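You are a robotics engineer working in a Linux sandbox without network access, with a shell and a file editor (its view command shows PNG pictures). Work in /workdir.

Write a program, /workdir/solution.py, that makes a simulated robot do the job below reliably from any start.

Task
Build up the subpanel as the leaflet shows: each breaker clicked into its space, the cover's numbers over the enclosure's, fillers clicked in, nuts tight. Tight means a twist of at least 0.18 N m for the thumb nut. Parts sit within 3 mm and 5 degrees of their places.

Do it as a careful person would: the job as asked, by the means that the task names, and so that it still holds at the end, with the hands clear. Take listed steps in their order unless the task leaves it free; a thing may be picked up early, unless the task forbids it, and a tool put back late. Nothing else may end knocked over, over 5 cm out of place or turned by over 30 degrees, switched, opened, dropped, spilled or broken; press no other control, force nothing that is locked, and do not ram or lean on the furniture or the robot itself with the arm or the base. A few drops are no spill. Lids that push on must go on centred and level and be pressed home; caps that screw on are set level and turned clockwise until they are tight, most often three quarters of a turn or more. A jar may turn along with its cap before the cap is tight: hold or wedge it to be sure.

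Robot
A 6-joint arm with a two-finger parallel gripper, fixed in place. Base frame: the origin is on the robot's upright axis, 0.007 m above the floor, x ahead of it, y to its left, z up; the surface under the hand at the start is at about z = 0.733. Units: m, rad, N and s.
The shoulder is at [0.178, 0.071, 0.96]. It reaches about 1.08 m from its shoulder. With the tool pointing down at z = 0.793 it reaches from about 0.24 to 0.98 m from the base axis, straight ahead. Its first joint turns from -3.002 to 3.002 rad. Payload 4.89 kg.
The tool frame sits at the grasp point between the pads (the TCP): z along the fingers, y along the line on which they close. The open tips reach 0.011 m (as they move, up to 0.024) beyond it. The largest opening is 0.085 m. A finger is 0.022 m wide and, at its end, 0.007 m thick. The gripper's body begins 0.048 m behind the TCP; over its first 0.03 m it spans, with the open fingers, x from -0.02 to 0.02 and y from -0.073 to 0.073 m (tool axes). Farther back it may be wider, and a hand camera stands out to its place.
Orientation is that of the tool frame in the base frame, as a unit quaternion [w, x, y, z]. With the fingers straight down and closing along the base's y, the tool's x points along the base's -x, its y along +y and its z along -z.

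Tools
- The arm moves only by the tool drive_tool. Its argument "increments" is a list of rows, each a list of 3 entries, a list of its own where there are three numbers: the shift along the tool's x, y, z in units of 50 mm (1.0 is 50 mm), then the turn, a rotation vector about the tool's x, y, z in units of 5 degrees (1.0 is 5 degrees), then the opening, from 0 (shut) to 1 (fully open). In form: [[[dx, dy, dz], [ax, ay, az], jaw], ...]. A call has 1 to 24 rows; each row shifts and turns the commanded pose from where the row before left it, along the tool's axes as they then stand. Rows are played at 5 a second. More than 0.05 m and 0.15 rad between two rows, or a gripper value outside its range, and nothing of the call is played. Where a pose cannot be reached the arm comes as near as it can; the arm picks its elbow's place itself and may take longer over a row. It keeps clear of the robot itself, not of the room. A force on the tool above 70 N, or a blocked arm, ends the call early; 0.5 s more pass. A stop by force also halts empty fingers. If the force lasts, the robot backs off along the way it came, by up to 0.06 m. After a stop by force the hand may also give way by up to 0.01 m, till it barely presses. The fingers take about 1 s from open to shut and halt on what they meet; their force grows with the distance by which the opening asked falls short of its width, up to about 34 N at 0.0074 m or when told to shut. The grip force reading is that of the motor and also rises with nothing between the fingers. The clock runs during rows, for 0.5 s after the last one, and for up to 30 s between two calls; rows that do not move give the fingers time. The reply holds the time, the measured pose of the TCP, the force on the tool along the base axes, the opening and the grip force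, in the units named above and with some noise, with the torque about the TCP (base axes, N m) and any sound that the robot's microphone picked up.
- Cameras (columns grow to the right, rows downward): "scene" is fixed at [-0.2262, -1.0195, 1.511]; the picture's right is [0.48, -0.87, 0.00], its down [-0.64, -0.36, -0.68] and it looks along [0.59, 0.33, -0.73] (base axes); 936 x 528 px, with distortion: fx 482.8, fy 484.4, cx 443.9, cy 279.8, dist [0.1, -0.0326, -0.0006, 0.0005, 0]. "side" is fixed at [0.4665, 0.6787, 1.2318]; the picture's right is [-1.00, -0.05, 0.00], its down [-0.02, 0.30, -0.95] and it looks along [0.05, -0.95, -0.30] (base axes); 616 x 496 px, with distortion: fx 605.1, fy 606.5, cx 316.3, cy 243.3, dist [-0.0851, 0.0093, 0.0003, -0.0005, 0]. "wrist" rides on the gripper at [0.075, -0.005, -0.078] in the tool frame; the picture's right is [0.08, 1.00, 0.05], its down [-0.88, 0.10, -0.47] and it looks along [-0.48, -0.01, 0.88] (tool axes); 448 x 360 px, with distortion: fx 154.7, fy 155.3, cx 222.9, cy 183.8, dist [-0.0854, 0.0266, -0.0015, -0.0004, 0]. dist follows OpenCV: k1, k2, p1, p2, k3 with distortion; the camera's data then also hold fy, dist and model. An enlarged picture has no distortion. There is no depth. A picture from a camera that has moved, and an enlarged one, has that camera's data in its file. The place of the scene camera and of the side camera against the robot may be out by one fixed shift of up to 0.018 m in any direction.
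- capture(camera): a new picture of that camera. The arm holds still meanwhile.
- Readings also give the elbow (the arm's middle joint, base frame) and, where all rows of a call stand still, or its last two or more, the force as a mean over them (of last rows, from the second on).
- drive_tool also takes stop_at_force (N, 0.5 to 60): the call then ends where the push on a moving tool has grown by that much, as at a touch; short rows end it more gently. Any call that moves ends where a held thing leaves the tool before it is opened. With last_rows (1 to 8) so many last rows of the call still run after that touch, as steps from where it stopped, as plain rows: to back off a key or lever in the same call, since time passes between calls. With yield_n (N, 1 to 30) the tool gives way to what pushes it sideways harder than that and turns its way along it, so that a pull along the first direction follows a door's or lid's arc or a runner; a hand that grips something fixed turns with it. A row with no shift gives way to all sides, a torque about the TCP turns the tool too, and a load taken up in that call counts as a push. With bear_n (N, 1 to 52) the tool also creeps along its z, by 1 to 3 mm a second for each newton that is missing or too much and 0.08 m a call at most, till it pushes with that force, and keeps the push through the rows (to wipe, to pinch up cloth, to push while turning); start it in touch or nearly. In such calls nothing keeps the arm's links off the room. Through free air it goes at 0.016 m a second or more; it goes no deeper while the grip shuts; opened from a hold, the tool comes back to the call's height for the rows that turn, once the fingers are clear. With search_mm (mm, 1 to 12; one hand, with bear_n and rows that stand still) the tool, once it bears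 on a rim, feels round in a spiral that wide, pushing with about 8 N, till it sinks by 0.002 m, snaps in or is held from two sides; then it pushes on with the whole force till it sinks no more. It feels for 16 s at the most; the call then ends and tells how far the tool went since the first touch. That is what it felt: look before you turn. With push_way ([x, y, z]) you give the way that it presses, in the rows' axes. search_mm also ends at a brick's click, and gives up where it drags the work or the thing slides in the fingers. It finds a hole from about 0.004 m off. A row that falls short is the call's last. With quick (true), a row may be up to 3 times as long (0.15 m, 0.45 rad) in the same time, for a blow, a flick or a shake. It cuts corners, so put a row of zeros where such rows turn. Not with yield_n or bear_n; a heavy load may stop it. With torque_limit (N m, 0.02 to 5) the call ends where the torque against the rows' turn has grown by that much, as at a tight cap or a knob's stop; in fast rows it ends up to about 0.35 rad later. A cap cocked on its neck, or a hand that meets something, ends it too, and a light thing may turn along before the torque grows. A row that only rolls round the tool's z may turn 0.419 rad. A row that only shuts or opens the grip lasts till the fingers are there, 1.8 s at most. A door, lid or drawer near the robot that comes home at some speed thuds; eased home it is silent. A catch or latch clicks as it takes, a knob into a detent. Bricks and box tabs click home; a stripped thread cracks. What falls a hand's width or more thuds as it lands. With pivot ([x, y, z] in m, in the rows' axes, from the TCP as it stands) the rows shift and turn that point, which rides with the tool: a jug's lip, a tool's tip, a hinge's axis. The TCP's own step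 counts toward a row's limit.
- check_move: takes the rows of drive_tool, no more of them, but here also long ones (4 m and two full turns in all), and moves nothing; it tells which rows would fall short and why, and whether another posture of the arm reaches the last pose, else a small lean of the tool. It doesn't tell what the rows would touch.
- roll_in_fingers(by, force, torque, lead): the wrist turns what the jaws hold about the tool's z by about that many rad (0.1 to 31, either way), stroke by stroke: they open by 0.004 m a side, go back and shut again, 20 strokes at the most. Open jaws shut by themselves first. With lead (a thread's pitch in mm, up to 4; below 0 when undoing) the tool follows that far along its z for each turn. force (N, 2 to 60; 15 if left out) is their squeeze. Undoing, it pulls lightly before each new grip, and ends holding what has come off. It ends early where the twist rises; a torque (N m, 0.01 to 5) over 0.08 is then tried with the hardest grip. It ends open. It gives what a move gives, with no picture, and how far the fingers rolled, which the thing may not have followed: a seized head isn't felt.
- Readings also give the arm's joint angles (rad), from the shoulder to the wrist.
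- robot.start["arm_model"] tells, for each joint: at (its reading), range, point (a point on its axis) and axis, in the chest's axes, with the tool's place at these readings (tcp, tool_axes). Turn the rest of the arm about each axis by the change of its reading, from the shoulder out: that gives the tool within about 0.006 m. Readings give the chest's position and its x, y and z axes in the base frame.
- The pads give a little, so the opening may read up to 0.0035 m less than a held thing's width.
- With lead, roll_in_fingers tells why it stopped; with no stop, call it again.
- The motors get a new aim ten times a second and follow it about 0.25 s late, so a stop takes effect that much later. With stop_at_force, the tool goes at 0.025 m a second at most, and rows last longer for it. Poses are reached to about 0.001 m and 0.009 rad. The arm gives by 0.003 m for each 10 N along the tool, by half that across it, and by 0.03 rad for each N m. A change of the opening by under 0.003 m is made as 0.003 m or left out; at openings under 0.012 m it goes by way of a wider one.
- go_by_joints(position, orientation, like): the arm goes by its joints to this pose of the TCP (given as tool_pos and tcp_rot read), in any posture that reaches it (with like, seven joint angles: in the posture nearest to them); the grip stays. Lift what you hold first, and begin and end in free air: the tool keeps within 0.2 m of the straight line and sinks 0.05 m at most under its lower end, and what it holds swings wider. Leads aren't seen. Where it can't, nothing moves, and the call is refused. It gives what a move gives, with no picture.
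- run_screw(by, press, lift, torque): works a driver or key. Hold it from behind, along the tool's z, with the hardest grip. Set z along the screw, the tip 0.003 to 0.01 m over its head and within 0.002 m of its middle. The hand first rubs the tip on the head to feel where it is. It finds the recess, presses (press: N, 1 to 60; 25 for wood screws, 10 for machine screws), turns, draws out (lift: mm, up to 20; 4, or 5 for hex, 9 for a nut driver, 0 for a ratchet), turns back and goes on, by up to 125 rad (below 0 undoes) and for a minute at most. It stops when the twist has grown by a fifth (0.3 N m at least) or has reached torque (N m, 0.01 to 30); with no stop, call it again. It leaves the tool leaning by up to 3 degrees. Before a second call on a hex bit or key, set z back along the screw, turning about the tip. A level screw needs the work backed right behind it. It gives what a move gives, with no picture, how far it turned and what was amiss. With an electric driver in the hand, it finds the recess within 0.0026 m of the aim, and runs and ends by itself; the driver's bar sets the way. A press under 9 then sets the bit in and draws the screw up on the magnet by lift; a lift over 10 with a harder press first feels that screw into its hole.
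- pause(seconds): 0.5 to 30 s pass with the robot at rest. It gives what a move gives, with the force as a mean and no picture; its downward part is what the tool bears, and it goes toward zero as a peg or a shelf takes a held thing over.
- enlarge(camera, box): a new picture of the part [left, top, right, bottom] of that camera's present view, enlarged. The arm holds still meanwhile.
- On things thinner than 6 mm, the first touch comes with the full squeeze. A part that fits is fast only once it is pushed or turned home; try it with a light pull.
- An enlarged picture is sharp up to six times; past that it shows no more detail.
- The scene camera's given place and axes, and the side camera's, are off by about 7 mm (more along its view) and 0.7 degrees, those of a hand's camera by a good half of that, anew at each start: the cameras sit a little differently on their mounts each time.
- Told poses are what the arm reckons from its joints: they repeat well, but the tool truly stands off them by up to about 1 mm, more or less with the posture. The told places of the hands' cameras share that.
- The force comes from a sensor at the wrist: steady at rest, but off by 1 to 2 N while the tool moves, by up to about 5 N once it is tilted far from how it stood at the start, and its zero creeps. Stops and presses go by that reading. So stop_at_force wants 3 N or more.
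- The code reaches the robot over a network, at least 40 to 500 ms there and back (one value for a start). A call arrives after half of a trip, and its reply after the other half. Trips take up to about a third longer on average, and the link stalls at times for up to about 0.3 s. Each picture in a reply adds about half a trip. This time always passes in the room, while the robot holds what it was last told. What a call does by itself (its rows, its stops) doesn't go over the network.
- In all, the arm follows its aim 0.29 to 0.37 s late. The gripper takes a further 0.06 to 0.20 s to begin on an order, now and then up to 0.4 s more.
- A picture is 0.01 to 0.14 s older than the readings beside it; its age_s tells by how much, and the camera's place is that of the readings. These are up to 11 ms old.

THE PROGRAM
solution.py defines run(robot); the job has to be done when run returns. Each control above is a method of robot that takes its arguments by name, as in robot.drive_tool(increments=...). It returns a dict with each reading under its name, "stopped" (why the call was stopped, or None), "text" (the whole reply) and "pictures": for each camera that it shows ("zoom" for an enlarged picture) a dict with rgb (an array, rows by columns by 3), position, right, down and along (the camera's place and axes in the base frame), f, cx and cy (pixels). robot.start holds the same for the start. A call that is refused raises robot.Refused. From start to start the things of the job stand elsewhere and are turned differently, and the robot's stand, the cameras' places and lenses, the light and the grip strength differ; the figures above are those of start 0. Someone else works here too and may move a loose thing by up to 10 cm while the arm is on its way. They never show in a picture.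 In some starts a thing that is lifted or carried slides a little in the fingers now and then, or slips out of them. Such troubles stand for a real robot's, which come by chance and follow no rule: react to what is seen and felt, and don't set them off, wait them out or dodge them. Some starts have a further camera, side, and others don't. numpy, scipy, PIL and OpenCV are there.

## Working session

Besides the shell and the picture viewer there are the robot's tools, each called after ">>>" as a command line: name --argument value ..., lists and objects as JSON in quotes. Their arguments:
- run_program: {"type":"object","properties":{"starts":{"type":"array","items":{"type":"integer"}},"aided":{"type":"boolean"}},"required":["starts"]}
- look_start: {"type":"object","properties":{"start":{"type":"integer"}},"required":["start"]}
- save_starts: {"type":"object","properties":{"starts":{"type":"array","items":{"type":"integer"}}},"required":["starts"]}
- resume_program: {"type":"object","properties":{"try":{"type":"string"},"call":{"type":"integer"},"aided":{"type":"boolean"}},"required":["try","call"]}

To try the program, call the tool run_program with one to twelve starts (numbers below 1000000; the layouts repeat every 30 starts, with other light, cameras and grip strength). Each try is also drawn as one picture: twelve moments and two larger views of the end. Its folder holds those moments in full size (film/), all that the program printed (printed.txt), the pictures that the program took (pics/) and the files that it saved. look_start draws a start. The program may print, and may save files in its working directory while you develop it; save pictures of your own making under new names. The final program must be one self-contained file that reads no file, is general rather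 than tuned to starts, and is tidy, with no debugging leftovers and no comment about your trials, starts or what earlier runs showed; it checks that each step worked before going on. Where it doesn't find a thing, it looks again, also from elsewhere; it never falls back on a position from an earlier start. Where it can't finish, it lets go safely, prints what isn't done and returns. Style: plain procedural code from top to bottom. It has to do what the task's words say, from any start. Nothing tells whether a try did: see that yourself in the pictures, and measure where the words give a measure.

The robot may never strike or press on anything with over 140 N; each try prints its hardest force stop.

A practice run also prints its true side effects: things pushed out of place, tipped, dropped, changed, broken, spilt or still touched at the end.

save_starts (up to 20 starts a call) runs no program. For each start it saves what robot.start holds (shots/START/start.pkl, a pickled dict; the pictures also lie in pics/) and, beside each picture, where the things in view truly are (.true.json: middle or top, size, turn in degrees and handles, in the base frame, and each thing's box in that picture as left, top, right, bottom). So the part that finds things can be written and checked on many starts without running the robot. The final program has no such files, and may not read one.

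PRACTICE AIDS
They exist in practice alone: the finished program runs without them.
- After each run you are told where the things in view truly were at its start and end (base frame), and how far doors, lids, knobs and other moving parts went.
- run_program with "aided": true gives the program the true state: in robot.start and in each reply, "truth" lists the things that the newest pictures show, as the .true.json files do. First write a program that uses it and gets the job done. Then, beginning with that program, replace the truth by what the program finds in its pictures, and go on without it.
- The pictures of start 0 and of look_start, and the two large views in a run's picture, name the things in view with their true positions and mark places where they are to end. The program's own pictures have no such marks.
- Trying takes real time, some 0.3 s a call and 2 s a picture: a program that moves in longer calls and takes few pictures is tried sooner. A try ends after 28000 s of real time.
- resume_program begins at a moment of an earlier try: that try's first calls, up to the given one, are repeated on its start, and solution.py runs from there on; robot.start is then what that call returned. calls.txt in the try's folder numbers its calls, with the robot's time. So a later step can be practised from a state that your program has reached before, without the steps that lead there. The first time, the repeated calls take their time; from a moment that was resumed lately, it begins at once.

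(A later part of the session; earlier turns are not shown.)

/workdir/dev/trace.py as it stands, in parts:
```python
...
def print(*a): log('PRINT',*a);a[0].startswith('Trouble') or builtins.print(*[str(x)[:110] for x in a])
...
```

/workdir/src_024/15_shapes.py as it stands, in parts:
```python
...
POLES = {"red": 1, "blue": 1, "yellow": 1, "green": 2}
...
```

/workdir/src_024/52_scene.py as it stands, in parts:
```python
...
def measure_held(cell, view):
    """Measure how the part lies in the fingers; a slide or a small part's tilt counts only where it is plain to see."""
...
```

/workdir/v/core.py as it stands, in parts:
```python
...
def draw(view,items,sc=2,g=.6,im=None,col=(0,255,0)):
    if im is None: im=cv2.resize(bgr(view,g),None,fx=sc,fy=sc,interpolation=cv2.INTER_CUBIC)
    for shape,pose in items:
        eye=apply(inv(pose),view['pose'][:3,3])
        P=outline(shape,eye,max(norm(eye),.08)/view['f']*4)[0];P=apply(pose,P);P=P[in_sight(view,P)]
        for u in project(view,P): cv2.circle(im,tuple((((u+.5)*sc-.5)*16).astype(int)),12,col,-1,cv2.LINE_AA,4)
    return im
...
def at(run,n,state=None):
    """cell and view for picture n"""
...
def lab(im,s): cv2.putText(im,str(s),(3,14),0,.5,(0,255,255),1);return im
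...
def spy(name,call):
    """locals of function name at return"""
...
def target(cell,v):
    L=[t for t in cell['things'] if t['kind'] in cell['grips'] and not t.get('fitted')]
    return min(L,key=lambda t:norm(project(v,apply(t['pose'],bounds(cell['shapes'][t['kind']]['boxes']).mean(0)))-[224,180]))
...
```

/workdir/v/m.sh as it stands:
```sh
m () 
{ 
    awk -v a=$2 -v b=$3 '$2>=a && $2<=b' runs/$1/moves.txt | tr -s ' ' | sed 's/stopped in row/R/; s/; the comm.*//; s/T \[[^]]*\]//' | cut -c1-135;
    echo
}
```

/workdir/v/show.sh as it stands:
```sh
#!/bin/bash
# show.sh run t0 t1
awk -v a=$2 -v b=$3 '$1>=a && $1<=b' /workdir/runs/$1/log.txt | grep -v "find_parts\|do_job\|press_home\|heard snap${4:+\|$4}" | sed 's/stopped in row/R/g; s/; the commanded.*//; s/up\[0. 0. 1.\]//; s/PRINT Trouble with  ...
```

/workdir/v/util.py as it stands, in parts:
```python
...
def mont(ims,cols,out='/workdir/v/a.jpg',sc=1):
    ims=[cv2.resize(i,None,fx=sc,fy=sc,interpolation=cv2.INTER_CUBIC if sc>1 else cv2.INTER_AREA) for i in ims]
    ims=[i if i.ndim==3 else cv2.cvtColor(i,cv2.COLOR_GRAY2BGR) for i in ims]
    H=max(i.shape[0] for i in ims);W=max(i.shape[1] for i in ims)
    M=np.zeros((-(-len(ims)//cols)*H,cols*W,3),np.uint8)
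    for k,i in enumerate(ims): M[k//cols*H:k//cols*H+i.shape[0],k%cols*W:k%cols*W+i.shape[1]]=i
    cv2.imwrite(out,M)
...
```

```bash
cd /workdir; v/show.sh 024_start67 1140 1400| grep -v "touch_down\|panel"; cat src/50_find.py
```

```text
 1144 locate v184 blue 0.018 sh 0.83 sc 0.88 [ 0. -0.1 -0.1] [0. 0. 0.]
 1156 close_on v184 blue [528.6 609. 761.6] h2.4 up[1. 0. 0.] w68 z[-1. 0. 0.] gap 67.6
 1177 put_down v184 [521. 595.9 761.6] h-60.0 up[1. 0. 0.]
 1181 locate v185 blue 0.018 sh 0.70 sc 0.84 [ 0. -0.9 0.6] [0.2 0. 0. ]
 1193 close_on v185 blue [519.9 596. 761.6] h-59.8 up[1. 0. 0.] w75 z[-0.7 0. -0.7] gap 75.2
 1209 put_down v185 [500.9 628.8 749. ] h-30.0 
 1211 locate v186 blue 0.018 sh 0.91 sc 0.80 [-0.3 0. 0. ] [0. 0. 0.4]
 1221 close_on v186 blue [500.6 629. 749. ] h-29.6 w42 z[ 0. 0. -1.] gap 42.2
 1225 held v187 sh 0.91 [0.1 0.1 0.8] [0. 0. 0.1]
 1268 locate v190 yellow 0.018 sh 0.77 sc 0.85 [ 0. -1.1 -1.7] [-0.4 0. -0. ]
 1280 close_on v190 yellow [123.4 557.2 761.6] h47.4 up[1. 0. 0.] w75 z[-0.7 0. -0.7] gap 75.2
 1294 put_down v190 [ 97.7 529.3 749. ] h30.0 
 1296 locate v191 yellow 0.018 sh 0.96 sc 0.80 [-0. 0.5 0. ] [ 0. 0. -0.4]
 1305 close_on v191 yellow [ 97.4 529.8 749. ] h29.6 w42 z[ 0. 0. -1.] gap 41.4
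 1310 held v192 sh 0.87 [ 0. 0.3 -1.2] [ 0. 0. -0.1]
 1352 locate v195 yellow 0.018 sh 0.80 sc 0.83 [ 0. 3.3 -0.6] [0.8 0. 0. ]
 1365 close_on v195 yellow [ 82.2 773.7 761.6] h-164.0 up[1. 0. 0.] w75 z[-0.9 0. -0.5] gap 74.9
 1384 put_down v195 [118.6 799.3 749. ] h0.0 
 1387 locate v196 yellow 0.018 sh 0.93 sc 0.78 [-1.4 0.4 0. ] [0. 0. 0.1]
 1398 close_on v196 yellow [117.3 799.6 749. ] h0.1 w42 z[ 0. 0. -1.] gap 41.4


# ---------------------------------------------------------------- finding things

ROUGH = (0.015, 0.015, 0.003, 0, 0, 0.08, 0.03)


def the(cell, kind):
    return next(thing for thing in cell["things"] if thing["kind"] == kind)


def the_panel(cell):
    """The outermost part of the panel as far as it is built."""
    return the(cell, "cover" if the(cell, "cover").get("fitted") else "enclosure")


def bearing_of(cell, place):
    return heading(place - cell["arm"]["base"])


def survey(cell, bearings, distance=0.78, side=1):
    """Pictures of the table from high above, at these bearings from the robot."""
    views = []
    cell["gap"] = OPEN
    for bearing in bearings:
        below = shift([*cell["arm"]["base"][:2], cell["table"]]) @ turn(bearing * Z)
        place = apply(below, [distance, 0.05 * side, 0.36])
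        travel(cell, within_reach(cell["arm"], hand_pose(place, bearing + side * np.pi / 2, -15 * DEG)))
        views.append(look(cell, apply(below, corners([box((0.38, 1.15), 0.3, 0)]))))
    return views


def survey_table(cell, variant=0):
    """Two rows of pictures over the work; each variant takes them from other places."""
    bearings = bearing_of(cell, the(cell, "enclosure")["pose"][:3, 3]) + np.arange(-28, 53, 16) * DEG
    side, inward = SIDES[1 - variant % 2], 0.05 * (variant // 2 % 3)
    return (survey(cell, bearings[:0:-1] - 8 * DEG, 0.55 + inward, side) + survey(cell, bearings, 0.8 - inward, side))


def tints_at(views, points):
    return tint_of(np.vstack([sample(view["colours"], project(view, points)[None])[0][in_sight(view, points)]
                              for view in views]))


def set_size(cell, unit):
    shapes = make_shapes(unit)
    cell.update(unit=unit, shapes=shapes, marks=make_marks(unit), grips=make_grips(unit),
                stances={kind: stances(shapes[kind]) for kind in SMALL + ["cover"]})


def find_large(cell, views, kind, middle):
    """Add the enclosure, the cover or the leaflet to the known things, with a rough pose and size."""
    poses = spread_out(grid(middle, 0.6, 0.03), np.arange(0, 360, 12) * DEG, [turn(EASEL * X * (kind == "leaflet"))])
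    pose, score = max((search(partial(likeness, views), cell["marks"][kind], poses @ scaled(size), ROUGH)
                       for size in (0.93, 1, 1.08)), key=lambda match: match[1])
    if score < 0.5:
        raise RuntimeError(f"the {kind} was not found")
    cell["things"].append(dict(kind=kind, pose=pose, fitted=kind == "enclosure"))


def relocate(cell, views, kind, sizes=(1,)):
    """Measure the enclosure, the cover or the leaflet anew, wherever near its last place it is now."""
    thing, shape = the(cell, kind), cell["shapes"][kind]
    views, known = [screened(view, solids_of(cell, others(cell, thing))) for view in views], thing["pose"]
    fits = [fit_on_level(views, shape, known, 4)]
    for size in sizes:
        poses = spread_out(grid(known[:3, 3], 0.2, 0.02), np.arange(-40, 41, 8) * DEG, [make_pose(size * known[:3, :3], 0)])
        rough = best_match(cell, views, kind, poses, (0.01, 0.01, 0, 0, 0, 0.06, 0))[0]
        fits += [fit_on_level(views, shape, rough, reach) for reach in (12, 30)]
    move_thing(cell, thing, max(fits, key=lambda fit: fit[1])[0])


def first_look(cell, variant):
    """Learn the tints of the table and of grey things, and find the enclosure, round the place at which the scene camera is aimed."""
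    scene = camera_pose(cell["robot"].start["pictures"]["scene"])
    middle = apply(scene, (cell["table"] - scene[2, 3]) / scene[2, 2] * Z)
    views = survey(cell, bearing_of(cell, middle) + np.array([-1, 0, 1]) * (14 + 7 * variant) * DEG, 0.74, SIDES[1 - variant % 2])
    tints = tints_at(views, grid(middle, 0.3, 0.01))
    cell["wood"] = np.median(tints[tints[:, 2] > np.percentile(tints[:, 2], 35)], axis=0)
    tints = tint_of(np.vstack([view["colours"][view["depth"] > 1] for view in views]))
    bright = tints[tints[:, 0] > cell["wood"][0] - 0.2]
    cell["grey"] = np.median(bright[bright[:, 2] < np.percentile(bright[:, 2], 10)], axis=0)
    for view in views:
        sort_tints(view, cell["wood"], cell["grey"])
    find_large(cell, views, "enclosure", middle)


def circle_round(cell, points):
    """Pictures of some points from all round."""
    middle, views = np.r_[points.mean(0)[:2], cell["table"]], []
    bearing, room, hand = bearing_of(cell, middle), obstacles(cell, cell["things"]), hand_balls(cell, OPEN) + [0, 0, 0, 0.02]
    cell["gap"] = OPEN
    for aside, height, facing, lean in ((0.15, 0.19, 90, -30), (-0.08, 0.19, 90, -30), (-0.1, 0.21, 90, 15), (0, 0.2, 0, 0),
                                        (0, 0.24, 0, -25), (0.1, 0.21, -90, 15), (0.08, 0.19, -90, -30), (-0.15, 0.19, -90, -30)):
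        place = middle + aside * level(bearing + np.pi / 2) + height * Z
        tools = [within_reach(cell["arm"], hand_pose(place + rise * Z, bearing + facing * DEG, lean * DEG))
                 for rise in (0, 0.06, 0.12, 0.18)]
        travel(cell, next((tool for tool in tools if is_free(cell, room, [tool], hand)), tools[-1]))
        views.append(look(cell, points))
    return views


def calibrate(cell, near, far):
    """Fit the camera's mounting, the table's height and the parts' size to the outlines of enclosure and cover."""
    enclosure, cover, views = the(cell, "enclosure"), the(cell, "cover"), near + far
    size, floor = norm(enclosure["pose"][:3, 0]), enclosure["pose"][2, 3]
    rough = [shift([*thing["pose"][:2, 3], floor]) @ turn(heading(thing["pose"][:3, 0]) * Z) for thing in (enclosure, cover)]

    def poses(numbers):
        return [shift(numbers[6] * Z) @ slid(pose, step) for pose, step in zip(rough, numbers[8:14].reshape(2, 3))]

    def arrange(numbers):
        sized, correction = poses(numbers) @ scaled(size + numbers[7]), nudge(numbers[:6])
        moved = [{**view, "pose": shift(error) @ view["told"] @ correction} for view, error in zip(views, numbers[14:].reshape(-1, 3))]
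        return ([(view, cell["shapes"]["enclosure"], sized[0]) for view in moved]
                + [(view, cell["shapes"]["cover"], sized[1]) for view in moved[len(near):]])

    spreads = [0.004] * 3 + [0.008] * 3 + [0.01, 0.02] + [0.01, 0.01, 0.03] * 2 + [0.4 * MM] * 3 * len(views)
    numbers, share = fit_edges(arrange, spreads, (16, 16, 12, 12, 9, 9, 6, 6, 4, 4, 3, 3, 2, 2, 1.2, 0.8))
    if share < 0.71:
        raise RuntimeError("the camera could not be calibrated on the enclosure")
    enclosure["pose"], cover["pose"] = poses(numbers)
    cell.update(correction=nudge(numbers[:6]), table=floor + numbers[6])
    for view in views:
        view["pose"] = view["told"] @ cell["correction"]
    mounts = np.array([inv(view["tool"]) @ view["pose"] for view in views])
    cell["mount"] = make_pose(Rotation.from_matrix(mounts[:, :3, :3]).mean().as_matrix(), mounts[:, :3, 3].mean(0))
    set_size(cell, cell["unit"] * (size + numbers[7]))


def right_way_round(cell, views, feature, pose):
    """The pose, or its half turn if that puts a feature where the views show it, and whether they show it clearly."""
    poses = np.array([pose, pose @ turn(np.pi * Z)])
    kept, turned = likeness(views, cell["marks"][feature], poses)
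    return poses[int(turned > kept + 0.08)], abs(turned - kept) > 0.08


def with_toggle(cell, views, kind, pose):
    """A breaker's pose with the toggle at the end at which it is seen; any other part's pose as it is."""
    if kind not in POLES:
        return pose, True
    body = [(pose, cell["shapes"][kind]["boxes"][:2])]
    return right_way_round(cell, [screened(view, body) for view in views], "toggle", pose)


def likely_poses(cell, views, kind):
    """Resting poses of a part that would account for the patches of its tint."""
    tint, middle, floor = int(cell["marks"][kind][0, 6]), tinted_middle(cell["marks"][kind]), cell["table"]
    turned = spread_out([0 * Z], np.arange(0, 360, 15) * DEG, cell["stances"][kind])
    offsets = turned[:, :3, :3] @ middle + turned[:, :3, 3]
    poses = [np.zeros((0, 4, 4))]
    for view in views:
        depth = (on_level(view, pixels_of(view), floor + offsets[:, 2].max()) - view["pose"][:3, 3]) @ view["pose"][:3, 2]
        patches = (view["tints"][tint] > 0.5) & (depth < view["depth"])
        _, _, stats, centres = cv2.connectedComponentsWithStats(patches.astype(np.uint8))
        distances = norm(on_level(view, centres, floor) - view["pose"][:3, 3], axis=1)
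        sizes = np.sqrt(stats[:, 4]) * distances / view["f"]
        for centre in centres[(sizes > 8 * MM) & (sizes < 75 * MM) & (distances < 0.8)]:
            poses.append(turned.copy())
            poses[-1][:, :3, 3] += on_level(view, centre, floor + offsets[:, 2:]) - offsets
    return np.concatenate(poses)


def best_match(cell, views, kind, poses, spreads=(0.004, 0.004, 0, 0, 0, 0.12, 0)):
    return search(partial(likeness, views), cell["marks"][kind], poses, spreads, bounds(cell["shapes"][kind]["boxes"]).mean(0))


def stance_matches(cell, views, kind, poses):
    """The best pose and its likeness for each stance among these poses."""
    groups = [poses[poses[:, 2, :3] @ stance[2, :3] > 0.999] for stance in cell["stances"][kind]]
    return [best_match(cell, views, kind, group) for group in groups if len(group)]


def odds(kind, pose):
    """Parts mostly stand upright, and breakers also lie on a side; other stances need clearer evidence."""
    return 1.0 if pose[2, 2] > 0.99 or (kind in POLES and abs(pose[2, 0]) > 0.99) else 0.85


def over_panel(cell, pose, places, extra=0):
    """Which places lie within the outline of the panel at this pose, or within so many mm of it."""
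    return within(apply(inv(pose), places), box(180 + extra, 80 + extra, 200)[None] * cell["unit"])


def is_new(cell, kind, pose):
    """Whether a part at this pose would lie apart from the known ones."""
    small = [thing for thing in cell["things"] if thing["kind"] in SMALL]
    place = apply(pose, tinted_middle(cell["marks"][kind]))
    return not small or clearance(obstacles(cell, small, small), np.r_[place, 0][None]) > MM


def find_parts(cell, views, least):
    """Add to the known things as many of the missing parts as the views show on the table, with at least this likeness."""
    views = [screened(view, solids_of(cell, [the(cell, "leaflet")]), 0.04) for view in views]
    for kinds, allowance in ((POLES, 0), (("nut", "filler"), 1)):
        views = [screened(view, solids_of(cell, cell["things"]), allowance) for view in views]
        for kind in sorted((kind for kind in missing_parts(cell) if kind in kinds), key=SMALL.index):
            poses = likely_poses(cell, views, kind)
            places = poses[:, :3, :3] @ tinted_middle(cell["marks"][kind]) + poses[:, :3, 3]
            outside = ~over_panel(cell, the(cell, "enclosure")["pose"], places)
            found = stance_matches(cell, views, kind, poses[outside & on_ground(cell, places, -0.12)])
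            pose, score = max((entry for entry in found if is_new(cell, kind, entry[0])),
                              key=lambda entry: entry[1] * odds(kind, entry[0]), default=(None, 0))
            if score > least:
                cell["things"].append(dict(kind=kind, pose=with_toggle(cell, views, kind, pose)[0], score=score))
                views = [screened(view, solids_of(cell, cell["things"][-1:]), 0.06) for view in views]
```

```bash
cd /workdir; export OMP_NUM_THREADS=1; cat > v/t1.py <<'E'
from core import *
ims=[]
for run,n in (('024_start67',70),('024_start67',115),('024_start67',184),('024_start89',50),('024_start78',66),('024_start87',34)):
    cell,v=at(run,n); c2,_=at(run,n,n+1)
    t=target(c2,v) if any(x['kind'] in POLES and not x.get('fitted') for x in c2['things']) else target(cell,v)
    ims.append(lab(draw(v,[(cell['shapes'][t['kind']],t['pose'])],sc=1.3),(run,n)))
mont(ims,3)
E
cd v; python3 t1.py; sed -n 1,20p util.py
```

```text
import numpy as np,cv2,pickle
from scipy.spatial.transform import Rotation as Rot
def bgr(v,g=1): return np.ascontiguousarray((255*(v['rgb'][...,::-1]/255.)**g).astype(np.uint8))
def mont(ims,cols,out='/workdir/v/a.jpg',sc=1):
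    ims=[cv2.resize(i,None,fx=sc,fy=sc,interpolation=cv2.INTER_CUBIC if sc>1 else cv2.INTER_AREA) for i in ims]
    ims=[i if i.ndim==3 else cv2.cvtColor(i,cv2.COLOR_GRAY2BGR) for i in ims]
    H=max(i.shape[0] for i in ims);W=max(i.shape[1] for i in ims)
    M=np.zeros((-(-len(ims)//cols)*H,cols*W,3),np.uint8)
    for k,i in enumerate(ims): M[k//cols*H:k//cols*H+i.shape[0],k%cols*W:k%cols*W+i.shape[1]]=i
    cv2.imwrite(out,M)
def mkview(v,x=np.zeros(6)):
    C=np.c_[v['right'],v['down'],v['along']]
    return dict(rgb=v['rgb'],at=v['position']+C@x[:3],axes=C@Rot.from_rotvec(x[3:6]).as_matrix(),f=v['f'],c=np.array([v['cx'],v['cy']])-.5)
def pr(v,P):
    q=(P-v['at'])@v['axes'];return v['f']*q[...,:2]/q[...,2:]+v['c']
def rect(v,o,ex,ey,xr,yr,ppm,s=1,g=.6,grid=10):
    """plane picture, nominal mm"""
    X,Y=np.meshgrid(np.arange(xr[0],xr[1],1/ppm),np.arange(yr[1],yr[0],-1/ppm))
    u=pr(v,o+(X[...,None]*ex+Y[...,None]*ey)*s/1000).astype(np.float32)
    im=cv2.remap(bgr(v,g),u[...,0],u[...,1],cv2.INTER_CUBIC)
```

View /workdir/v/a.jpg

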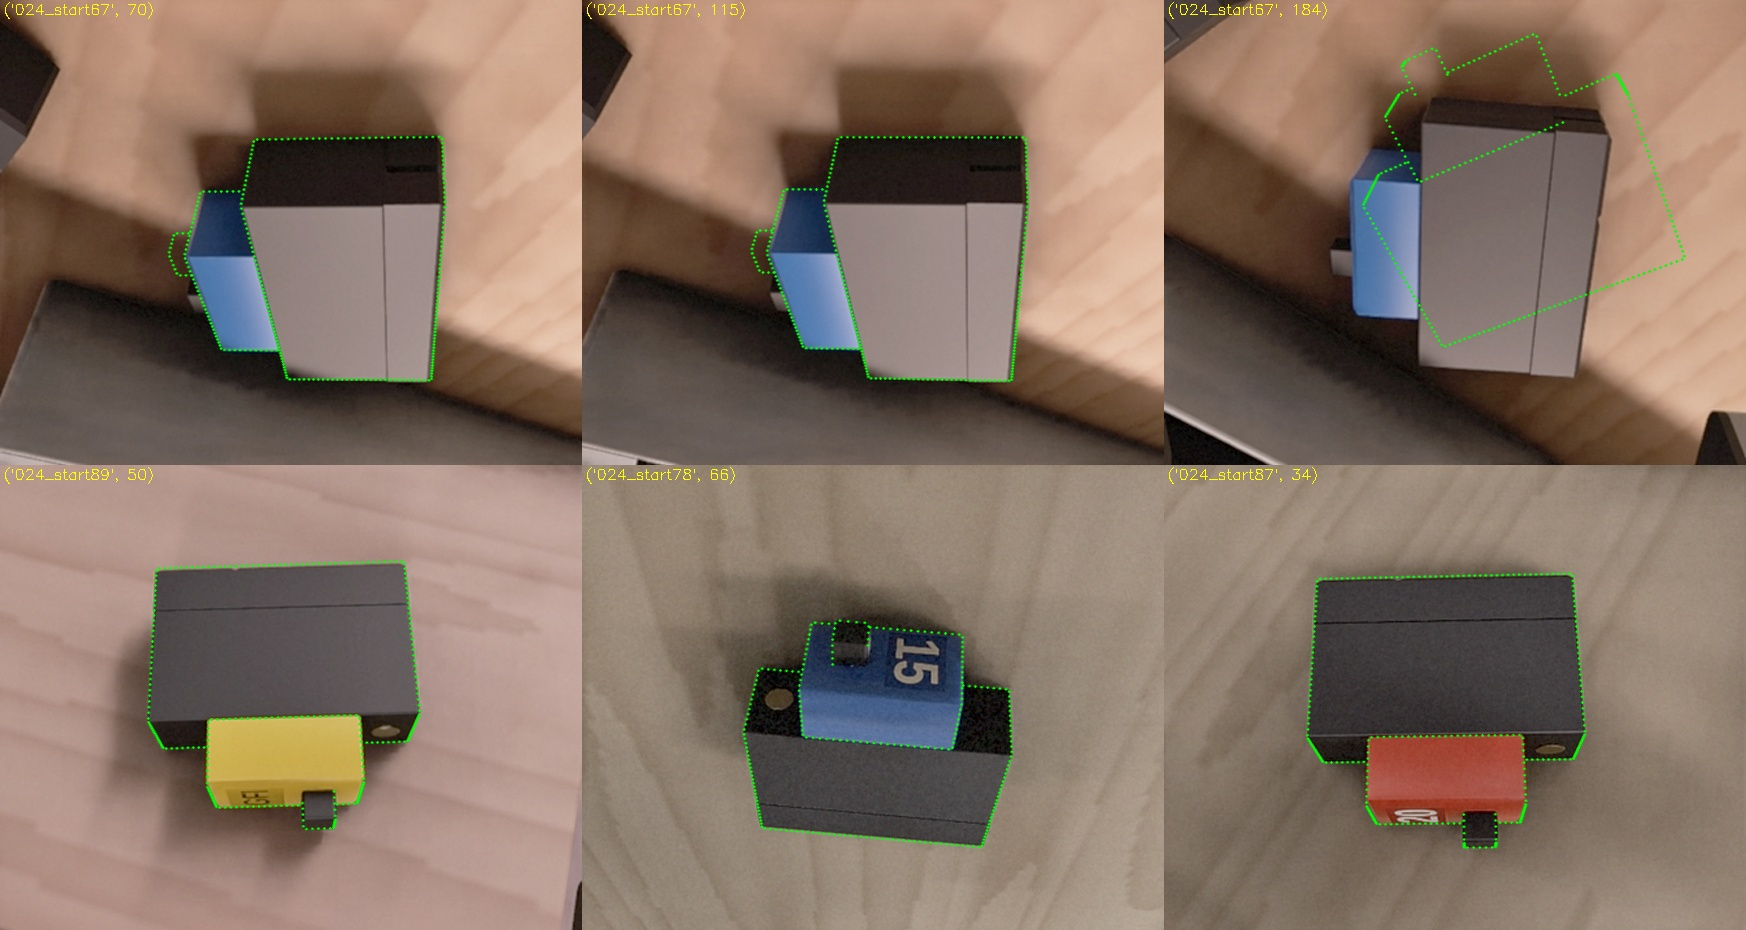

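```bash
cd /workdir; cat src/52_scene.py; grep -n "toggle" src/*.py | cut -c1-220
```

```text
def read_leaflet(cell, variant):
    """What goes into each space, from the leaflet's drawing from above: a list of kinds and their places (mm)."""
    drawing = the(cell, "leaflet")["pose"] @ shift(np.array(PLAN) * MM) @ scaled(PLAN_SCALE * MM)
    facing = heading(-drawing[:3, 2])
    place = drawing[:3, 3] - (0.12 + 0.04 * (variant % 3)) * level(facing) + 0.24 * Z
    travel(cell, within_reach(cell["arm"], hand_pose(place, facing)))
    view = look(cell, apply(drawing, corners([box(290, 160, 0)])))
    xs, ys = np.meshgrid(np.arange(-290, 291, 2), np.arange(-150, 151, 2))
    template, found = np.pad(np.zeros((81, 181), np.float32), 6, constant_values=1), []
    for size in np.arange(0.85, 1.15, 0.015):
        flat = sample(view["colours"], project(view, apply(drawing, size * np.dstack([xs, ys, 0 * xs]))))
        _, score, _, (left, top) = cv2.minMaxLoc(cv2.matchTemplate(flat.min(2), template, cv2.TM_CCOEFF_NORMED))
        found.append((score, tint_of(flat[top + 6:top + 87, left + 6:left + 187])))
    score, plate = max(found, key=lambda entry: entry[0])

    def drawn_at(x, y):
        column, line = round(90 + x / 2), round(40 + y / 2)
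        light, first, second = np.median(plate[line - 4:line + 5, column - 4:column + 5], (0, 1)) - np.median(plate, (0, 1))
        if np.hypot(first, second) < 0.27:
            return "filler" if light > 0.15 else None
        return min(HUES, key=lambda name: abs(wrap(np.arctan2(second, first) - HUES[name] * DEG)))

    row = [drawn_at(space_x(index), 8) for index in range(SPACES)]
    aligned = score > 0.5 and all(drawn_at(x, y) in ("red", "yellow") for x, y in STUDS)
    plan, index = [], 0
    while index < SPACES:
        kind, poles = row[index], POLES.get(row[index], 1)
        if not (aligned and kind) or row[index:index + poles] != [kind] * poles:
            raise RuntimeError("the leaflet could not be read")
        plan.append((kind, space_x(index + (poles - 1) / 2)))
        index += poles
    return plan


def list_jobs(plan, unit):
    """The steps in their order; each part has a seat in the frame of what it goes onto."""
    steps = ([(kind, "enclosure", (x, 0, PAN)) for kind, x in plan if kind in POLES] + [("cover", "enclosure", (0, 0, RIM))]
             + [(kind, "cover", (x, 0, SHEET - PLUG)) for kind, x in plan if kind == "filler"]
             + [("nut", "cover", (x, y, SHEET)) for x, y in STUDS])
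    return [dict(kind=kind, onto=onto, seat=shift(np.array(place) * unit), turned=0.0) for kind, onto, place in steps]


def take_stock(cell, variant):
    """Calibrate the camera, read the leaflet and find all the parts."""
    cell["things"] = [dict(kind="camera", pose=camera_pose(picture))
                      for name, picture in cell["robot"].start["pictures"].items() if name != "wrist"]
    first_look(cell, variant)
    enclosure, far = the(cell, "enclosure"), survey_table(cell, variant)
    for kind in ("cover", "leaflet"):
        find_large(cell, far[-6:], kind, enclosure["pose"][:3, 3])
    near = circle_round(cell, apply(enclosure["pose"], corners([box(0.2, 0.1, (0.05, 0.07))])))
    calibrate(cell, near, far)
    cell["wood"] = np.median(tints_at([screened(view, solids_of(cell, cell["things"])) for view in far],
                                      grid(enclosure["pose"][:3, 3], 0.26, 0.01)), axis=0)
    for view in near + far:
        sort_tints(view, cell["wood"], cell["grey"])
    enclosure["pose"], clear = right_way_round(cell, near, "stabs", enclosure["pose"])
    if not clear:
        raise RuntimeError("it is not clear which way round the enclosure lies")
    leaflet = the(cell, "leaflet")
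    foot = shift([*leaflet["pose"][:2, 3], cell["table"] + 3.5 * MM])
    leaflet["pose"] = foot @ turn(heading(leaflet["pose"][:3, 0]) * Z) @ turn(EASEL * X)
    relocate(cell, far, "leaflet", np.arange(0.9, 1.11, 0.015))
    cell["jobs"] = list_jobs(read_leaflet(cell, variant), cell["unit"])
    find_parts(cell, far, 0.42)
    feet = np.vstack([apply(pose, corners(boxes)) for pose, boxes in solids_of(cell, cell["things"])])
    cell["ground"] = ConvexHull(feet[feet[:, 2] < cell["table"] + 5 * MM, :2]).equations


# ---------------------------------------------------------------- measuring from close by

def fit_on_level(views, shape, pose, reach):
    """A pose after fitting the outline by level moves within reach (mm), and the share of the outline that was seen."""
    spreads = np.array([1, 1, 1 / abs(shape["boxes"]).max()]) * reach * MM
    numbers, share = fit_edges(lambda step: [(view, shape, slid(pose, step)) for view in views], spreads,
                               np.geomspace(reach, 0.8, 4 + int(reach / 4)))
    return slid(pose, numbers), share


def locate(cell, thing, extra):
    """The pose of a loose part in a picture taken with so much room round it, and whether its outline fits well."""
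    kind, known = thing["kind"], thing["pose"]
    outer = bounds(cell["shapes"][kind]["boxes"], extra)
    views = [screened(look(cell, apply(known, outer)), solids_of(cell, others(cell, thing)))]
    if kind in SMALL:
        poses = likely_poses(cell, views, kind)
        away = norm(poses[:, :2, :3] @ outer.mean(0) + poses[:, :2, 3] - apply(known, outer.mean(0))[:2], axis=1)
        matches = stance_matches(cell, views, kind, poses[away < 0.04 + extra])
    else:
        matches = [best_match(cell, views, kind, known[None])]
    found = []
    for start in [known] + [pose for pose, _ in matches]:
        pose, share = fit_on_level(views, cell["shapes"][kind], start, 9)
        score = likeness(views, cell["marks"][kind], pose[None])[0]
        upturned = kind == "nut" and pose[2, 2] < -0.99     # such a nut shows the outline of an upright one as well
        found.append((share * score * (1.3 if upturned else odds(kind, pose)), share, score, pose))
    _, share, score, pose = max(found, key=lambda entry: entry[0])
    pose, clear = with_toggle(cell, views, kind, pose @ turn(np.pi * Z * (pose[:3, 1] @ known[:3, 1] < 0)))
    return pose, (clear or pose[2, 2] < 0.9) and score > 0.45 and share > (0.45 if score > 0.85 else 0.58)


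def measure_part(cell, thing):
    """Measure a loose part from where the hand is, with a wider picture in between if it isn't where expected."""
    for extra in (0.018, 0.1, 0.018):
        thing["pose"], certain = locate(cell, thing, extra)
        if certain and extra < 0.1:
            return
    raise RuntimeError("it is not where it was seen before")


def move_thing(cell, thing, pose):
    """Note a thing's new pose; the parts of the panel move together."""
    change = pose @ inv(thing["pose"])
    for other in cell["things"]:
        if other is thing or (other.get("fitted") and thing.get("fitted")):
            other["pose"] = change @ other["pose"]


def measure_panel(cell, views, reaches):
    """Update the place of the whole panel from the outline of the enclosure or of the fitted cover."""
    thing = the_panel(cell)
    views = [screened(view, solids_of(cell, others(cell, thing))) for view in views]
    pose, share = max((fit_on_level(views, cell["shapes"][thing["kind"]], thing["pose"], reach) for reach in reaches),
                      key=lambda fit: fit[1])
    if share < 0.45:
        raise RuntimeError("the panel is not where it was seen before")
    move_thing(cell, thing, pose)


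def hover_over(cell, place, facings):
    """Bring the camera over a place, looking down, with the hand at one of these headings."""
    room, hand = obstacles(cell, cell["things"]), hand_balls(cell, cell["gap"])
    facings = sorted(facings, key=lambda angle: level(angle) @ cell["aim"][:3, 0])
    tools = [within_reach(cell["arm"], hand_pose(place + height * Z + 0.04 * level(facing), facing, -22 * DEG))
             for height in (0.2, 0.27, 0.34) for facing in facings]
    travel(cell, next((tool for tool in tools if is_free(cell, room, [tool], hand)), tools[-1]))


def check_panel(cell):
    """Measure the place of the whole panel from above its middle."""
    pose = the(cell, "enclosure")["pose"]
    hover_over(cell, pose[:3, 3], heading(pose[:3, 1]) + np.array([0, np.pi]))
    view = look(cell, apply(pose, bounds(cell["shapes"]["enclosure"]["boxes"], 0.015)))
    measure_panel(cell, [view], (5, 16))


def measure_stud(cell, view, job):
    """Move a nut's seat to where its stud stands in the cover's hole."""
    seat = seat_of(cell, job)
    pose, share = max((fit_on_level([view], cell["shapes"]["stud"], shift(offset) @ seat, 1.5)
                       for offset in grid(0 * Z, 3.5 * MM, 1.5 * MM)), key=lambda fit: fit[1])
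    if share < 0.55:
        raise RuntimeError("its stud is not to be seen")
    job["seat"] = job["seat"] @ shift(apply(inv(seat), pose[:3, 3]))


def measure_held(cell, view):
    """Measure how the part lies in the fingers; a slide or a small part's tilt counts only where it is plain to see."""
    held, tool, fits = cell["held"], cell["tool"], []
    shape, pads = cell["shapes"][held["kind"]], shift((tip_reach(cell["reading"]["finger_gap"]) - 6 * MM) * Z)

    def in_hand(step):
        return pads @ nudge(step) @ shift(slip * MM * Z) @ inv(pads) @ held["in hand"]

    for slip, tilt in itertools.product((0, 4, 8, 12), (1,) if held["kind"] == "cover" else (0, 1)):
        numbers, share = fit_edges(lambda step: [(view, shape, tool @ in_hand(step))],
                                   (2 * MM, 0.3 * MM, MM, 0.01 * tilt, 0.04 * tilt, 0.01), (6, 4, 2.5, 1.5, 0.8))
        fits.append((share - 0.15 * tilt - 0.08 * (slip > 0), share, in_hand(numbers)))
    _, share, pose = max(fits, key=lambda fit: fit[0])
    if share < 0.4 or not is_holding(cell, held["grip"]):
        raise RuntimeError("it has slipped in the fingers")
    held["in hand"] = pose
src/15_shapes.py:34:                                  box(toggle, (-12.6, -4.4), (HEAD, 73))], dark=(0, 2))
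src/15_shapes.py:35:              for colour, toggle in (("red", 4), ("blue", 4), ("yellow", 6), ("green", 18))}
src/35_search.py:30:    groups["toggle"] = [("dark", [box(3, (-12, -5), (HEAD + 2, 72.5))]), ("not dark", [box(3, (5, 12), (HEAD + 2, 72.5))])]
src/50_find.py:138:def with_toggle(cell, views, kind, pose):
src/50_find.py:139:    """A breaker's pose with the toggle at the end at which it is seen; any other part's pose as it is."""
src/50_find.py:143:    return right_way_round(cell, [screened(view, body) for view in views], "toggle", pose)
src/50_find.py:204:                cell["things"].append(dict(kind=kind, pose=with_toggle(cell, views, kind, pose)[0], score=score))
src/52_scene.py:100:    pose, clear = with_toggle(cell, views, kind, pose @ turn(np.pi * Z * (pose[:3, 1] @ known[:3, 1] < 0)))
```

```bash
cd /workdir; for a in "78 831 1100" "85 1282 1700" "87 269 520" "89 618 900" "61 813 1000" "83 952 1200"; do set -- $a; echo == $1; v/show.sh 024_start$1 $2 $3| grep "close_on\|!!" | head -5; done; . v/m.sh; m 024_start82 985 1030; cat src/80_rescue.py
```

```text
== 78
 831 close_on v66 blue [716.2 206.3 754. ] h-193.6 up[1. 0. 0.] w67 z[-0.9 0. -0.5] gap 0.0
 831 !! blue: the fingers missed it
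 910 close_on v79 blue [777.7 233.8 754. ] h-193.6 up[1. 0. 0.] w67 z[-1. 0. -0.] gap 66.8
 939 close_on v80 blue [797.3 219.9 754. ] h-240.0 up[1. 0. 0.] w67 z[-0.7 0. -0.7] gap 66.8
 965 close_on v81 blue [813.8 191.8 742.8] h-239.9 w37 z[ 0. 0. -1.] gap 37.2
== 85
 1282 close_on v85 nut [ 509.9 -369.7 732.2] h-157.6 w26 z[ 0. 0. -1.] gap 0.0
 1282 !! nut: the fingers missed it
 1353 close_on v98 nut [ 588.3 -329.3 732.2] h-182.0 w26 z[ 0. 0. -1.] gap 26.4
 1591 close_on v102 nut [669.8 -41.7 732.2] h34.9 w26 z[ 0. 0. -1.] gap 25.5
== 87
 269 close_on v34 red [851.3 118.7 749.9] h26.6 up[1. 0. 0.] w67 z[-0.7 0. -0.7] gap 0.0
 269 !! red: the fingers missed it
 351 close_on v47 red [840.3 198.4 749.9] h27.0 up[1. 0. 0.] w67 z[-0.7 0. -0.7] gap 67.7
 376 close_on v48 red [824.8 168.1 738.6] h-269.4 w37 z[ 0. 0. -1.] gap 37.4
 422 close_on v52 blue [707.6 160.9 749.9] h-100.4 up[1. 0. 0.] w67 z[-0.7 0. -0.7] gap 67.7
== 89
 618 close_on v50 yellow [647.7 269.6 743.7] h-78.0 up[1. 0. 0.] w68 z[-0.7 0. -0.7] gap 8.5
 618 !! yellow: the fingers missed it
 703 close_on v63 yellow [662.9 218.2 743.7] h-81.3 up[1. 0. 0.] w68 z[-0.7 0. -0.7] gap 68.3
 729 close_on v64 yellow [657.6 253.4 732.2] h-30.0 w38 z[ 0. 0. -1.] gap 38.1
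 794 close_on v70 blue [642.7 15.6 743.7] h-178.4 up[1. 0. 0.] w68 z[-0.7 0. -0.7] gap 68.0
== 61
 813 close_on v56 blue [781. 129.1 754. ] h-188.2 up[1. 0. 0.] w73 z[-1. 0. -0.] gap 85.2
 813 !! blue: the fingers met something on their way to it
 897 close_on v69 blue [761.2 209.9 754. ] h-186.3 up[1. 0. 0.] w73 z[-1. 0. -0.] gap 73.2
 933 close_on v70 blue [782.6 231.6 754. ] h-240.3 up[1. 0. 0.] w73 z[-0.7 0. -0.7] gap 73.2
 963 close_on v71 blue [801.3 198.5 741.7] h-240.3 w41 z[ 0. 0. -1.] gap 40.8
== 83
 952 close_on v80 blue [811.1 236. 754.4] h59.3 up[1. 0. 0.] w72 z[-0.7 0. -0.7] gap 85.3
 952 !! blue: the fingers met something on their way to it
 1030 close_on v93 blue [850.5 165.9 754.4] h62.3 up[1. 0. 0.] w72 z[-0.7 0. -0.7] gap 72.3
 1056 close_on v94 blue [833.2 133.7 742.3] h-269.6 w40 z[ 0. 0. -1.] gap 40.3
 1115 close_on v98 cover [ 758.7 -600.7 742.3] h5.4 w6 z[ 0. 0. -1.] gap 6.0
499 985 travel [ 741.8 -145.1 886.2] F [-0.7 -0.3 -0.3]  gap 7.7 
502 988 set_in [ 733.1 -167.3 886.1] F [ 0.2 0.1 -0.3]  gap 7.7 
503 990 set_in [ 733.1 -167.7 846.1] F [0.1 0.8 0.3]  gap 7.7 
504 991 settle [ 734.5 -164.7 846.1] F [0.3 0.1 0.1]  gap 7.7 
505 992 settle [ 733.2 -165. 847.1] F [ 0.3 0. -0.3]  gap 7.7 
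506 994 settle [ 734.8 -164.7 847. ] F [ 0. 0.2 -0.2]  gap 7.7 
507 996 touch_down [ 734.6 -164.9 841.4] F [0.2 0.4 0.5]  gap 7.7 R 7: the force on the tool changed by as much as was asked
508 997 set_in [ 733.6 -164.2 847.1] F [ 0.6 0.1 -0.5]  gap 7.7 
509 998 settle [ 734.2 -163.3 847.1] F [ 0.5 0.6 -1. ]  gap 7.7 
510 1000 touch_down [ 734.5 -163.6 838.3] F [-0.5 0.3 0.8]  gap 7.7 R 10: the force on the tool changed by as much as was asked
511 1001 press_home [ 734.2 -163.5 838.2] F [0.5 0. 5.9]  gap 7.7 
512 1002 press_home [ 734.8 -163.9 838.2] F [ 0.5 0.6 11.3]  gap 7.7 
513 1003 press_home [ 734.7 -164. 838.1] F [-1.4 1.5 19.8]  gap 7.7 
514 1004 press_home [ 734.9 -164.1 838.1] F [-2.7 2.8 24.3]  gap 7.7 
515 1006 press_home [ 735.5 -164.1 838. ] F [-2.7 3. 30.8]  gap 7.7 
516 1007 press_home [ 735.5 -164.1 838. ] F [-3. 3.7 37.7]  gap 7.7 
517 1008 press_home [ 735.5 -164. 837.9] F [-3.2 4.4 42.5]  gap 7.7 
518 1009 press_home [ 735.5 -164. 837.9] F [-5.3 5.2 49.1]  gap 7.7 
519 1010 press_home [ 735.6 -164. 837.9] F [-7.3 6.7 56.2]  gap 7.7 
520 1011 press_home [ 735.6 -164. 837.8] F [-8.7 7.6 62.2]  gap 7.7 
521 1013 press_home [ 733.8 -163.5 838. ] F [ 0.5 -1. 2.6]  gap 7.7 
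522 1014 set_in [ 733.8 -163.5 846.2] F [-0.1 -0.1 -0.3]  gap 7.7 
523 1015 settle [ 732.4 -163.9 846.2] F [ 0.6 -0.4 -0.7]  gap 7.7 
524 1016 settle [ 732.5 -163.9 847.1] F [ 0.3 -0.3 -1.2]  gap 7.7 
525 1019 touch_down [ 732.6 -164.3 841.2] F [ 0. -0.7 0. ]  gap 7.7 R 8: the force on the tool changed by as much as was asked
526 1020 set_in [ 732.2 -163.5 846.7] F [-0.6 -0.2 -0.7]  gap 7.7 
527 1021 settle [ 734.2 -165. 846.6] F [-0.7 -0.1 -0.9]  gap 7.7 
528 1022 settle [ 735.5 -164.7 846.3] F [-0.6 0. -0.5]  gap 7.7 
529 1024 touch_down [ 735.7 -164.9 842.3] F [ 0.9 -0.1 -0.1]  gap 7.7 R 7: the force on the tool changed by as much as was asked
530 1025 set_in [ 735.4 -165.5 846.7] F [ 0.2 0.3 -0.7]  gap 7.7 
531 1026 settle [ 732.8 -165.4 846.6] F [ 0.8 0.1 -0.4]  gap 7.7 
532 1029 touch_down [ 733.5 -165. 838.1] F [0.9 1.3 1.2]  gap 7.7 R 9: the force on the tool changed by as much as was asked
533 1030 press_home [ 733.4 -165.1 837.8] F [0.3 4. 6.5]  gap 7.7 



# ---------------------------------------------------------------- after a mishap

def raise_hand(cell):
    rise = max(cell["table"] + 0.18 - cell["aim"][2, 3], 0)
    drive(cell, [within_reach(cell["arm"], shift(share * rise * Z) @ cell["aim"]) for share in (0.5, 1)], step=0.01)


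def empty_hand(cell):
    """Put back what the hand holds, or note where a cover was lost, and raise the hand."""
    held = cell["held"]
    if held and is_holding(cell, held["grip"]):
        try:
            raise_hand(cell)
            put_down(cell, held["from"])
        except RuntimeError as trouble:
            print(f"Trouble putting the {held['kind']} back: {trouble}")
            if is_holding(cell, held["grip"]):
                drive(cell, [shift((cell["table"] - cell["aim"][2, 3]) * Z) @ cell["aim"]], step=0.004, stop_at_force=5)
    if cell["held"] and held["kind"] == "cover":
        pose = cell["tool"] @ held["in hand"]
        cell["things"].append({**held, "pose": shift([*pose[:2, 3], cell["table"]]) @ turn(heading(pose[:3, 0]) * Z)})
    let_go(cell)
    raise_hand(cell)


def set_straight(cell, thing, variant):
    """Take a part from where it lies to a free place on the table; each variant favours other grips."""
    grips = sorted(possible_grips(cell, thing), key=lambda grip: (thing["pose"] @ grip["spin"] @ grip["pose"])[2, 2])
    grips = grips[variant % max(len(grips), 1):]
    finals = [grip for grip in cell["grips"][thing["kind"]] if grip["final"]]
    plan = grips and ((grips[0], thing["from"]) if "from" in thing else resting_place(cell, thing, grips, finals))
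    if not plan:
        raise RuntimeError(f"the {thing['kind']} lies where it can't be gripped")
    grip, thing["from"] = plan
    hover_for(cell, thing, grip)
    if not thing.get("askew"):
        measure_part(cell, thing)
    pick_up(cell, thing, grip)
    put_down(cell, thing["from"])


def missing_parts(cell):
    wanted = Counter(job["kind"] for job in cell["jobs"] if job["kind"] in SMALL)
    return list((wanted - Counter(thing["kind"] for thing in cell["things"] if not thing.get("fitted"))).elements())


def look_again(cell, variant):
    """Find all things anew, since any of them may have been moved, and clear away those that have fallen onto others."""
    views, job = survey_table(cell, variant), cell["jobs"][0]
    cell["things"] = [thing for thing in cell["things"] if thing.get("fitted") or thing["kind"] not in SMALL]
    relocate(cell, views, "leaflet")
    if job["kind"] == "cover":
        find_loose_cover(cell, views)
    else:
        relocate(cell, views, "cover")
    if lies_in_seat(cell, the(cell, "cover"), job):
        return
    if the(cell, "cover").get("askew"):
        set_straight(cell, the(cell, "cover"), variant)
        views = survey_table(cell, variant)
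    if not the(cell, "cover").get("fitted"):
        relocate(cell, views, "enclosure")
    check_panel(cell)
    find_parts(cell, views, 0.7)
    if variant % 2:
        cell["things"] = [thing for thing in cell["things"] if thing.get("fitted") or thing["kind"] not in SMALL
                          or thing["kind"] != job["kind"]]
    if missing_parts(cell):
        more = circle_round(cell, apply(the(cell, "enclosure")["pose"], corners([box(0.24, 0.14, (0, 0.1))])))
        for kind in missing_parts(cell):
            find_fallen(cell, views + more, kind)
        find_parts(cell, views, 0.42)
    for thing in sorted((thing for thing in cell["things"] if thing.get("askew")), key=lambda thing: -thing["pose"][2, 3]):
        if not lies_in_seat(cell, thing, job):
            set_straight(cell, thing, variant)
            check_panel(cell)
```

```bash
cd /workdir; export OMP_NUM_THREADS=1; grep -h -A1 "close_on.*filler" runs/024_*/log.txt | grep held | cut -c1-120; cat > v/t1.py <<'E'
from core import *
ims=[]
run='024_start82'
for n in (75,):
    cell,v=at(run,n)
    held=cell['held']=dict(cell['held']); held['in hand']=inv(held['grip']['pose'])
    sh=cell['shapes']['filler']
    ims.append(lab(draw(v,[],sc=2),'raw'))
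    ims.append(lab(draw(v,[(sh,cell['tool']@held['in hand'])],sc=2),'nominal'))
    o=spy('measure_held',lambda:measure_held(cell,v))
    for f in o['fits']: print(round(f[0],2),round(f[1],2),(f[2][:3,3]-inv(held['grip']['pose'])[:3,3])*1000)
    ims.append(lab(draw(v,[(sh,cell['tool']@o['fits'][0][2])],sc=2),'no tilt'))
    ims.append(lab(draw(v,[(sh,cell['tool']@held['in hand'])],sc=2),'chosen'))
mont(ims,2)
E
cd v; python3 t1.py
```

```text
 1322 measure_held v90 c607 sh 0.81 [ 1.2 -0.4 -0.3] [0.  0.  0.3]
 1372 measure_held v94 c633 sh 0.82 [ 1.1 -0.4 -0. ] [0.  0.  0.1]
 1729 measure_held v219 c841 sh 0.81 [ 0.5 -0.4  1.1] [0.  0.  0.3]
 1771 measure_held v223 c869 sh 0.81 [0.1 0.2 1. ] [ 0.   0.  -0.1]
 1059 measure_held v76 c507 sh 0.63 [-0.4 -0.1 -0.2] [0.  0.  0.2]
 1101 measure_held v80 c531 sh 0.72 [ 1.4  0.  -0.2] [ 0.  0. -0.]
 1032 measure_held v76 c503 sh 0.78 [ 0.1  0.1 -1.2] [0.  0.  0.2]
 1077 measure_held v80 c528 sh 0.78 [ 1.3  0.2 -0.5] [0. 0. 0.]
 1063 measure_held v89 c521 sh 0.81 [-0.3  0.2 -0.6] [-0.  -0.  -0.1]
 1113 measure_held v93 c547 sh 0.75 [-0.2 -0.5 -0.6] [ 0.   0.  -0.2]
 1113 measure_held v95 c559 sh 0.78 [0.5 0.3 0.7] [0.  0.  0.1]
 1158 measure_held v99 c582 sh 0.87 [-0.   0.   0.9] [ 0.  -0.  -0.1]
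 1126 measure_held v103 c600 sh 0.74 [ 0.1  0.1 -0.6] [ 0.   0.  -0.1]
 1171 measure_held v107 c628 sh 0.62 [-0.  -0.3 -0.6] [ 0.   0.  -0.2]
  985 measure_held v75 c500 sh 0.78 [ 2.4 -0.1  0.6] [-0.1 -8.7 -0.1]
 1187 measure_held v91 c630 sh 0.68 [0.4 0.3 1. ] [ 0.  0. -0.]
 1237 measure_held v95 c655 sh 0.69 [-0.3  0.4  0.7] [ 0.  0. -0.]
 1170 measure_held v102 c608 sh 0.81 [ 0.5 -0.2 -0.4] [0.  0.  0.2]
 1216 measure_held v106 c636 sh 0.88 [2.2 0.  0.3] [0.  0.  0.3]
  974 measure_held v74 c455 sh 0.73 [ 1.3  0.1 -0.1] [0.  0.  0.2]
 1012 measure_held v78 c475 sh 0.68 [1.3 0.3 0.2] [0. 0. 0.]
 1044 measure_held v93 c540 sh 0.59 [ 1.1  0.  -0.1] [0.  0.  0.1]
 1085 measure_held v97 c567 sh 0.86 [ 1.4  0.5 -0.5] [0.  0.  0.3]
 1082 measure_held v89 c529 sh 0.66 [ 0.2 -0.1 -0.1] [0.  0.  0.2]
 1141 measure_held v93 c568 sh 0.57 [0.1 0.2 0.4] [0.  0.  0.3]
0.61 0.61 [ 0.61 -0.03  0.76]
0.63 0.78 [ 0.16 -0.04  0.4 ]
0.55 0.63 [ 0.43 -0.06  1.07]
0.54 0.77 [-0.57 -0.06  1.52]
0.34 0.42 [-1.5   0.8   6.47]
0.34 0.57 [-3.89  0.72  7.02]
0.23 0.31 [-4.34  0.03 11.29]
0.33 0.56 [-6.68 -0.   11.78]
```

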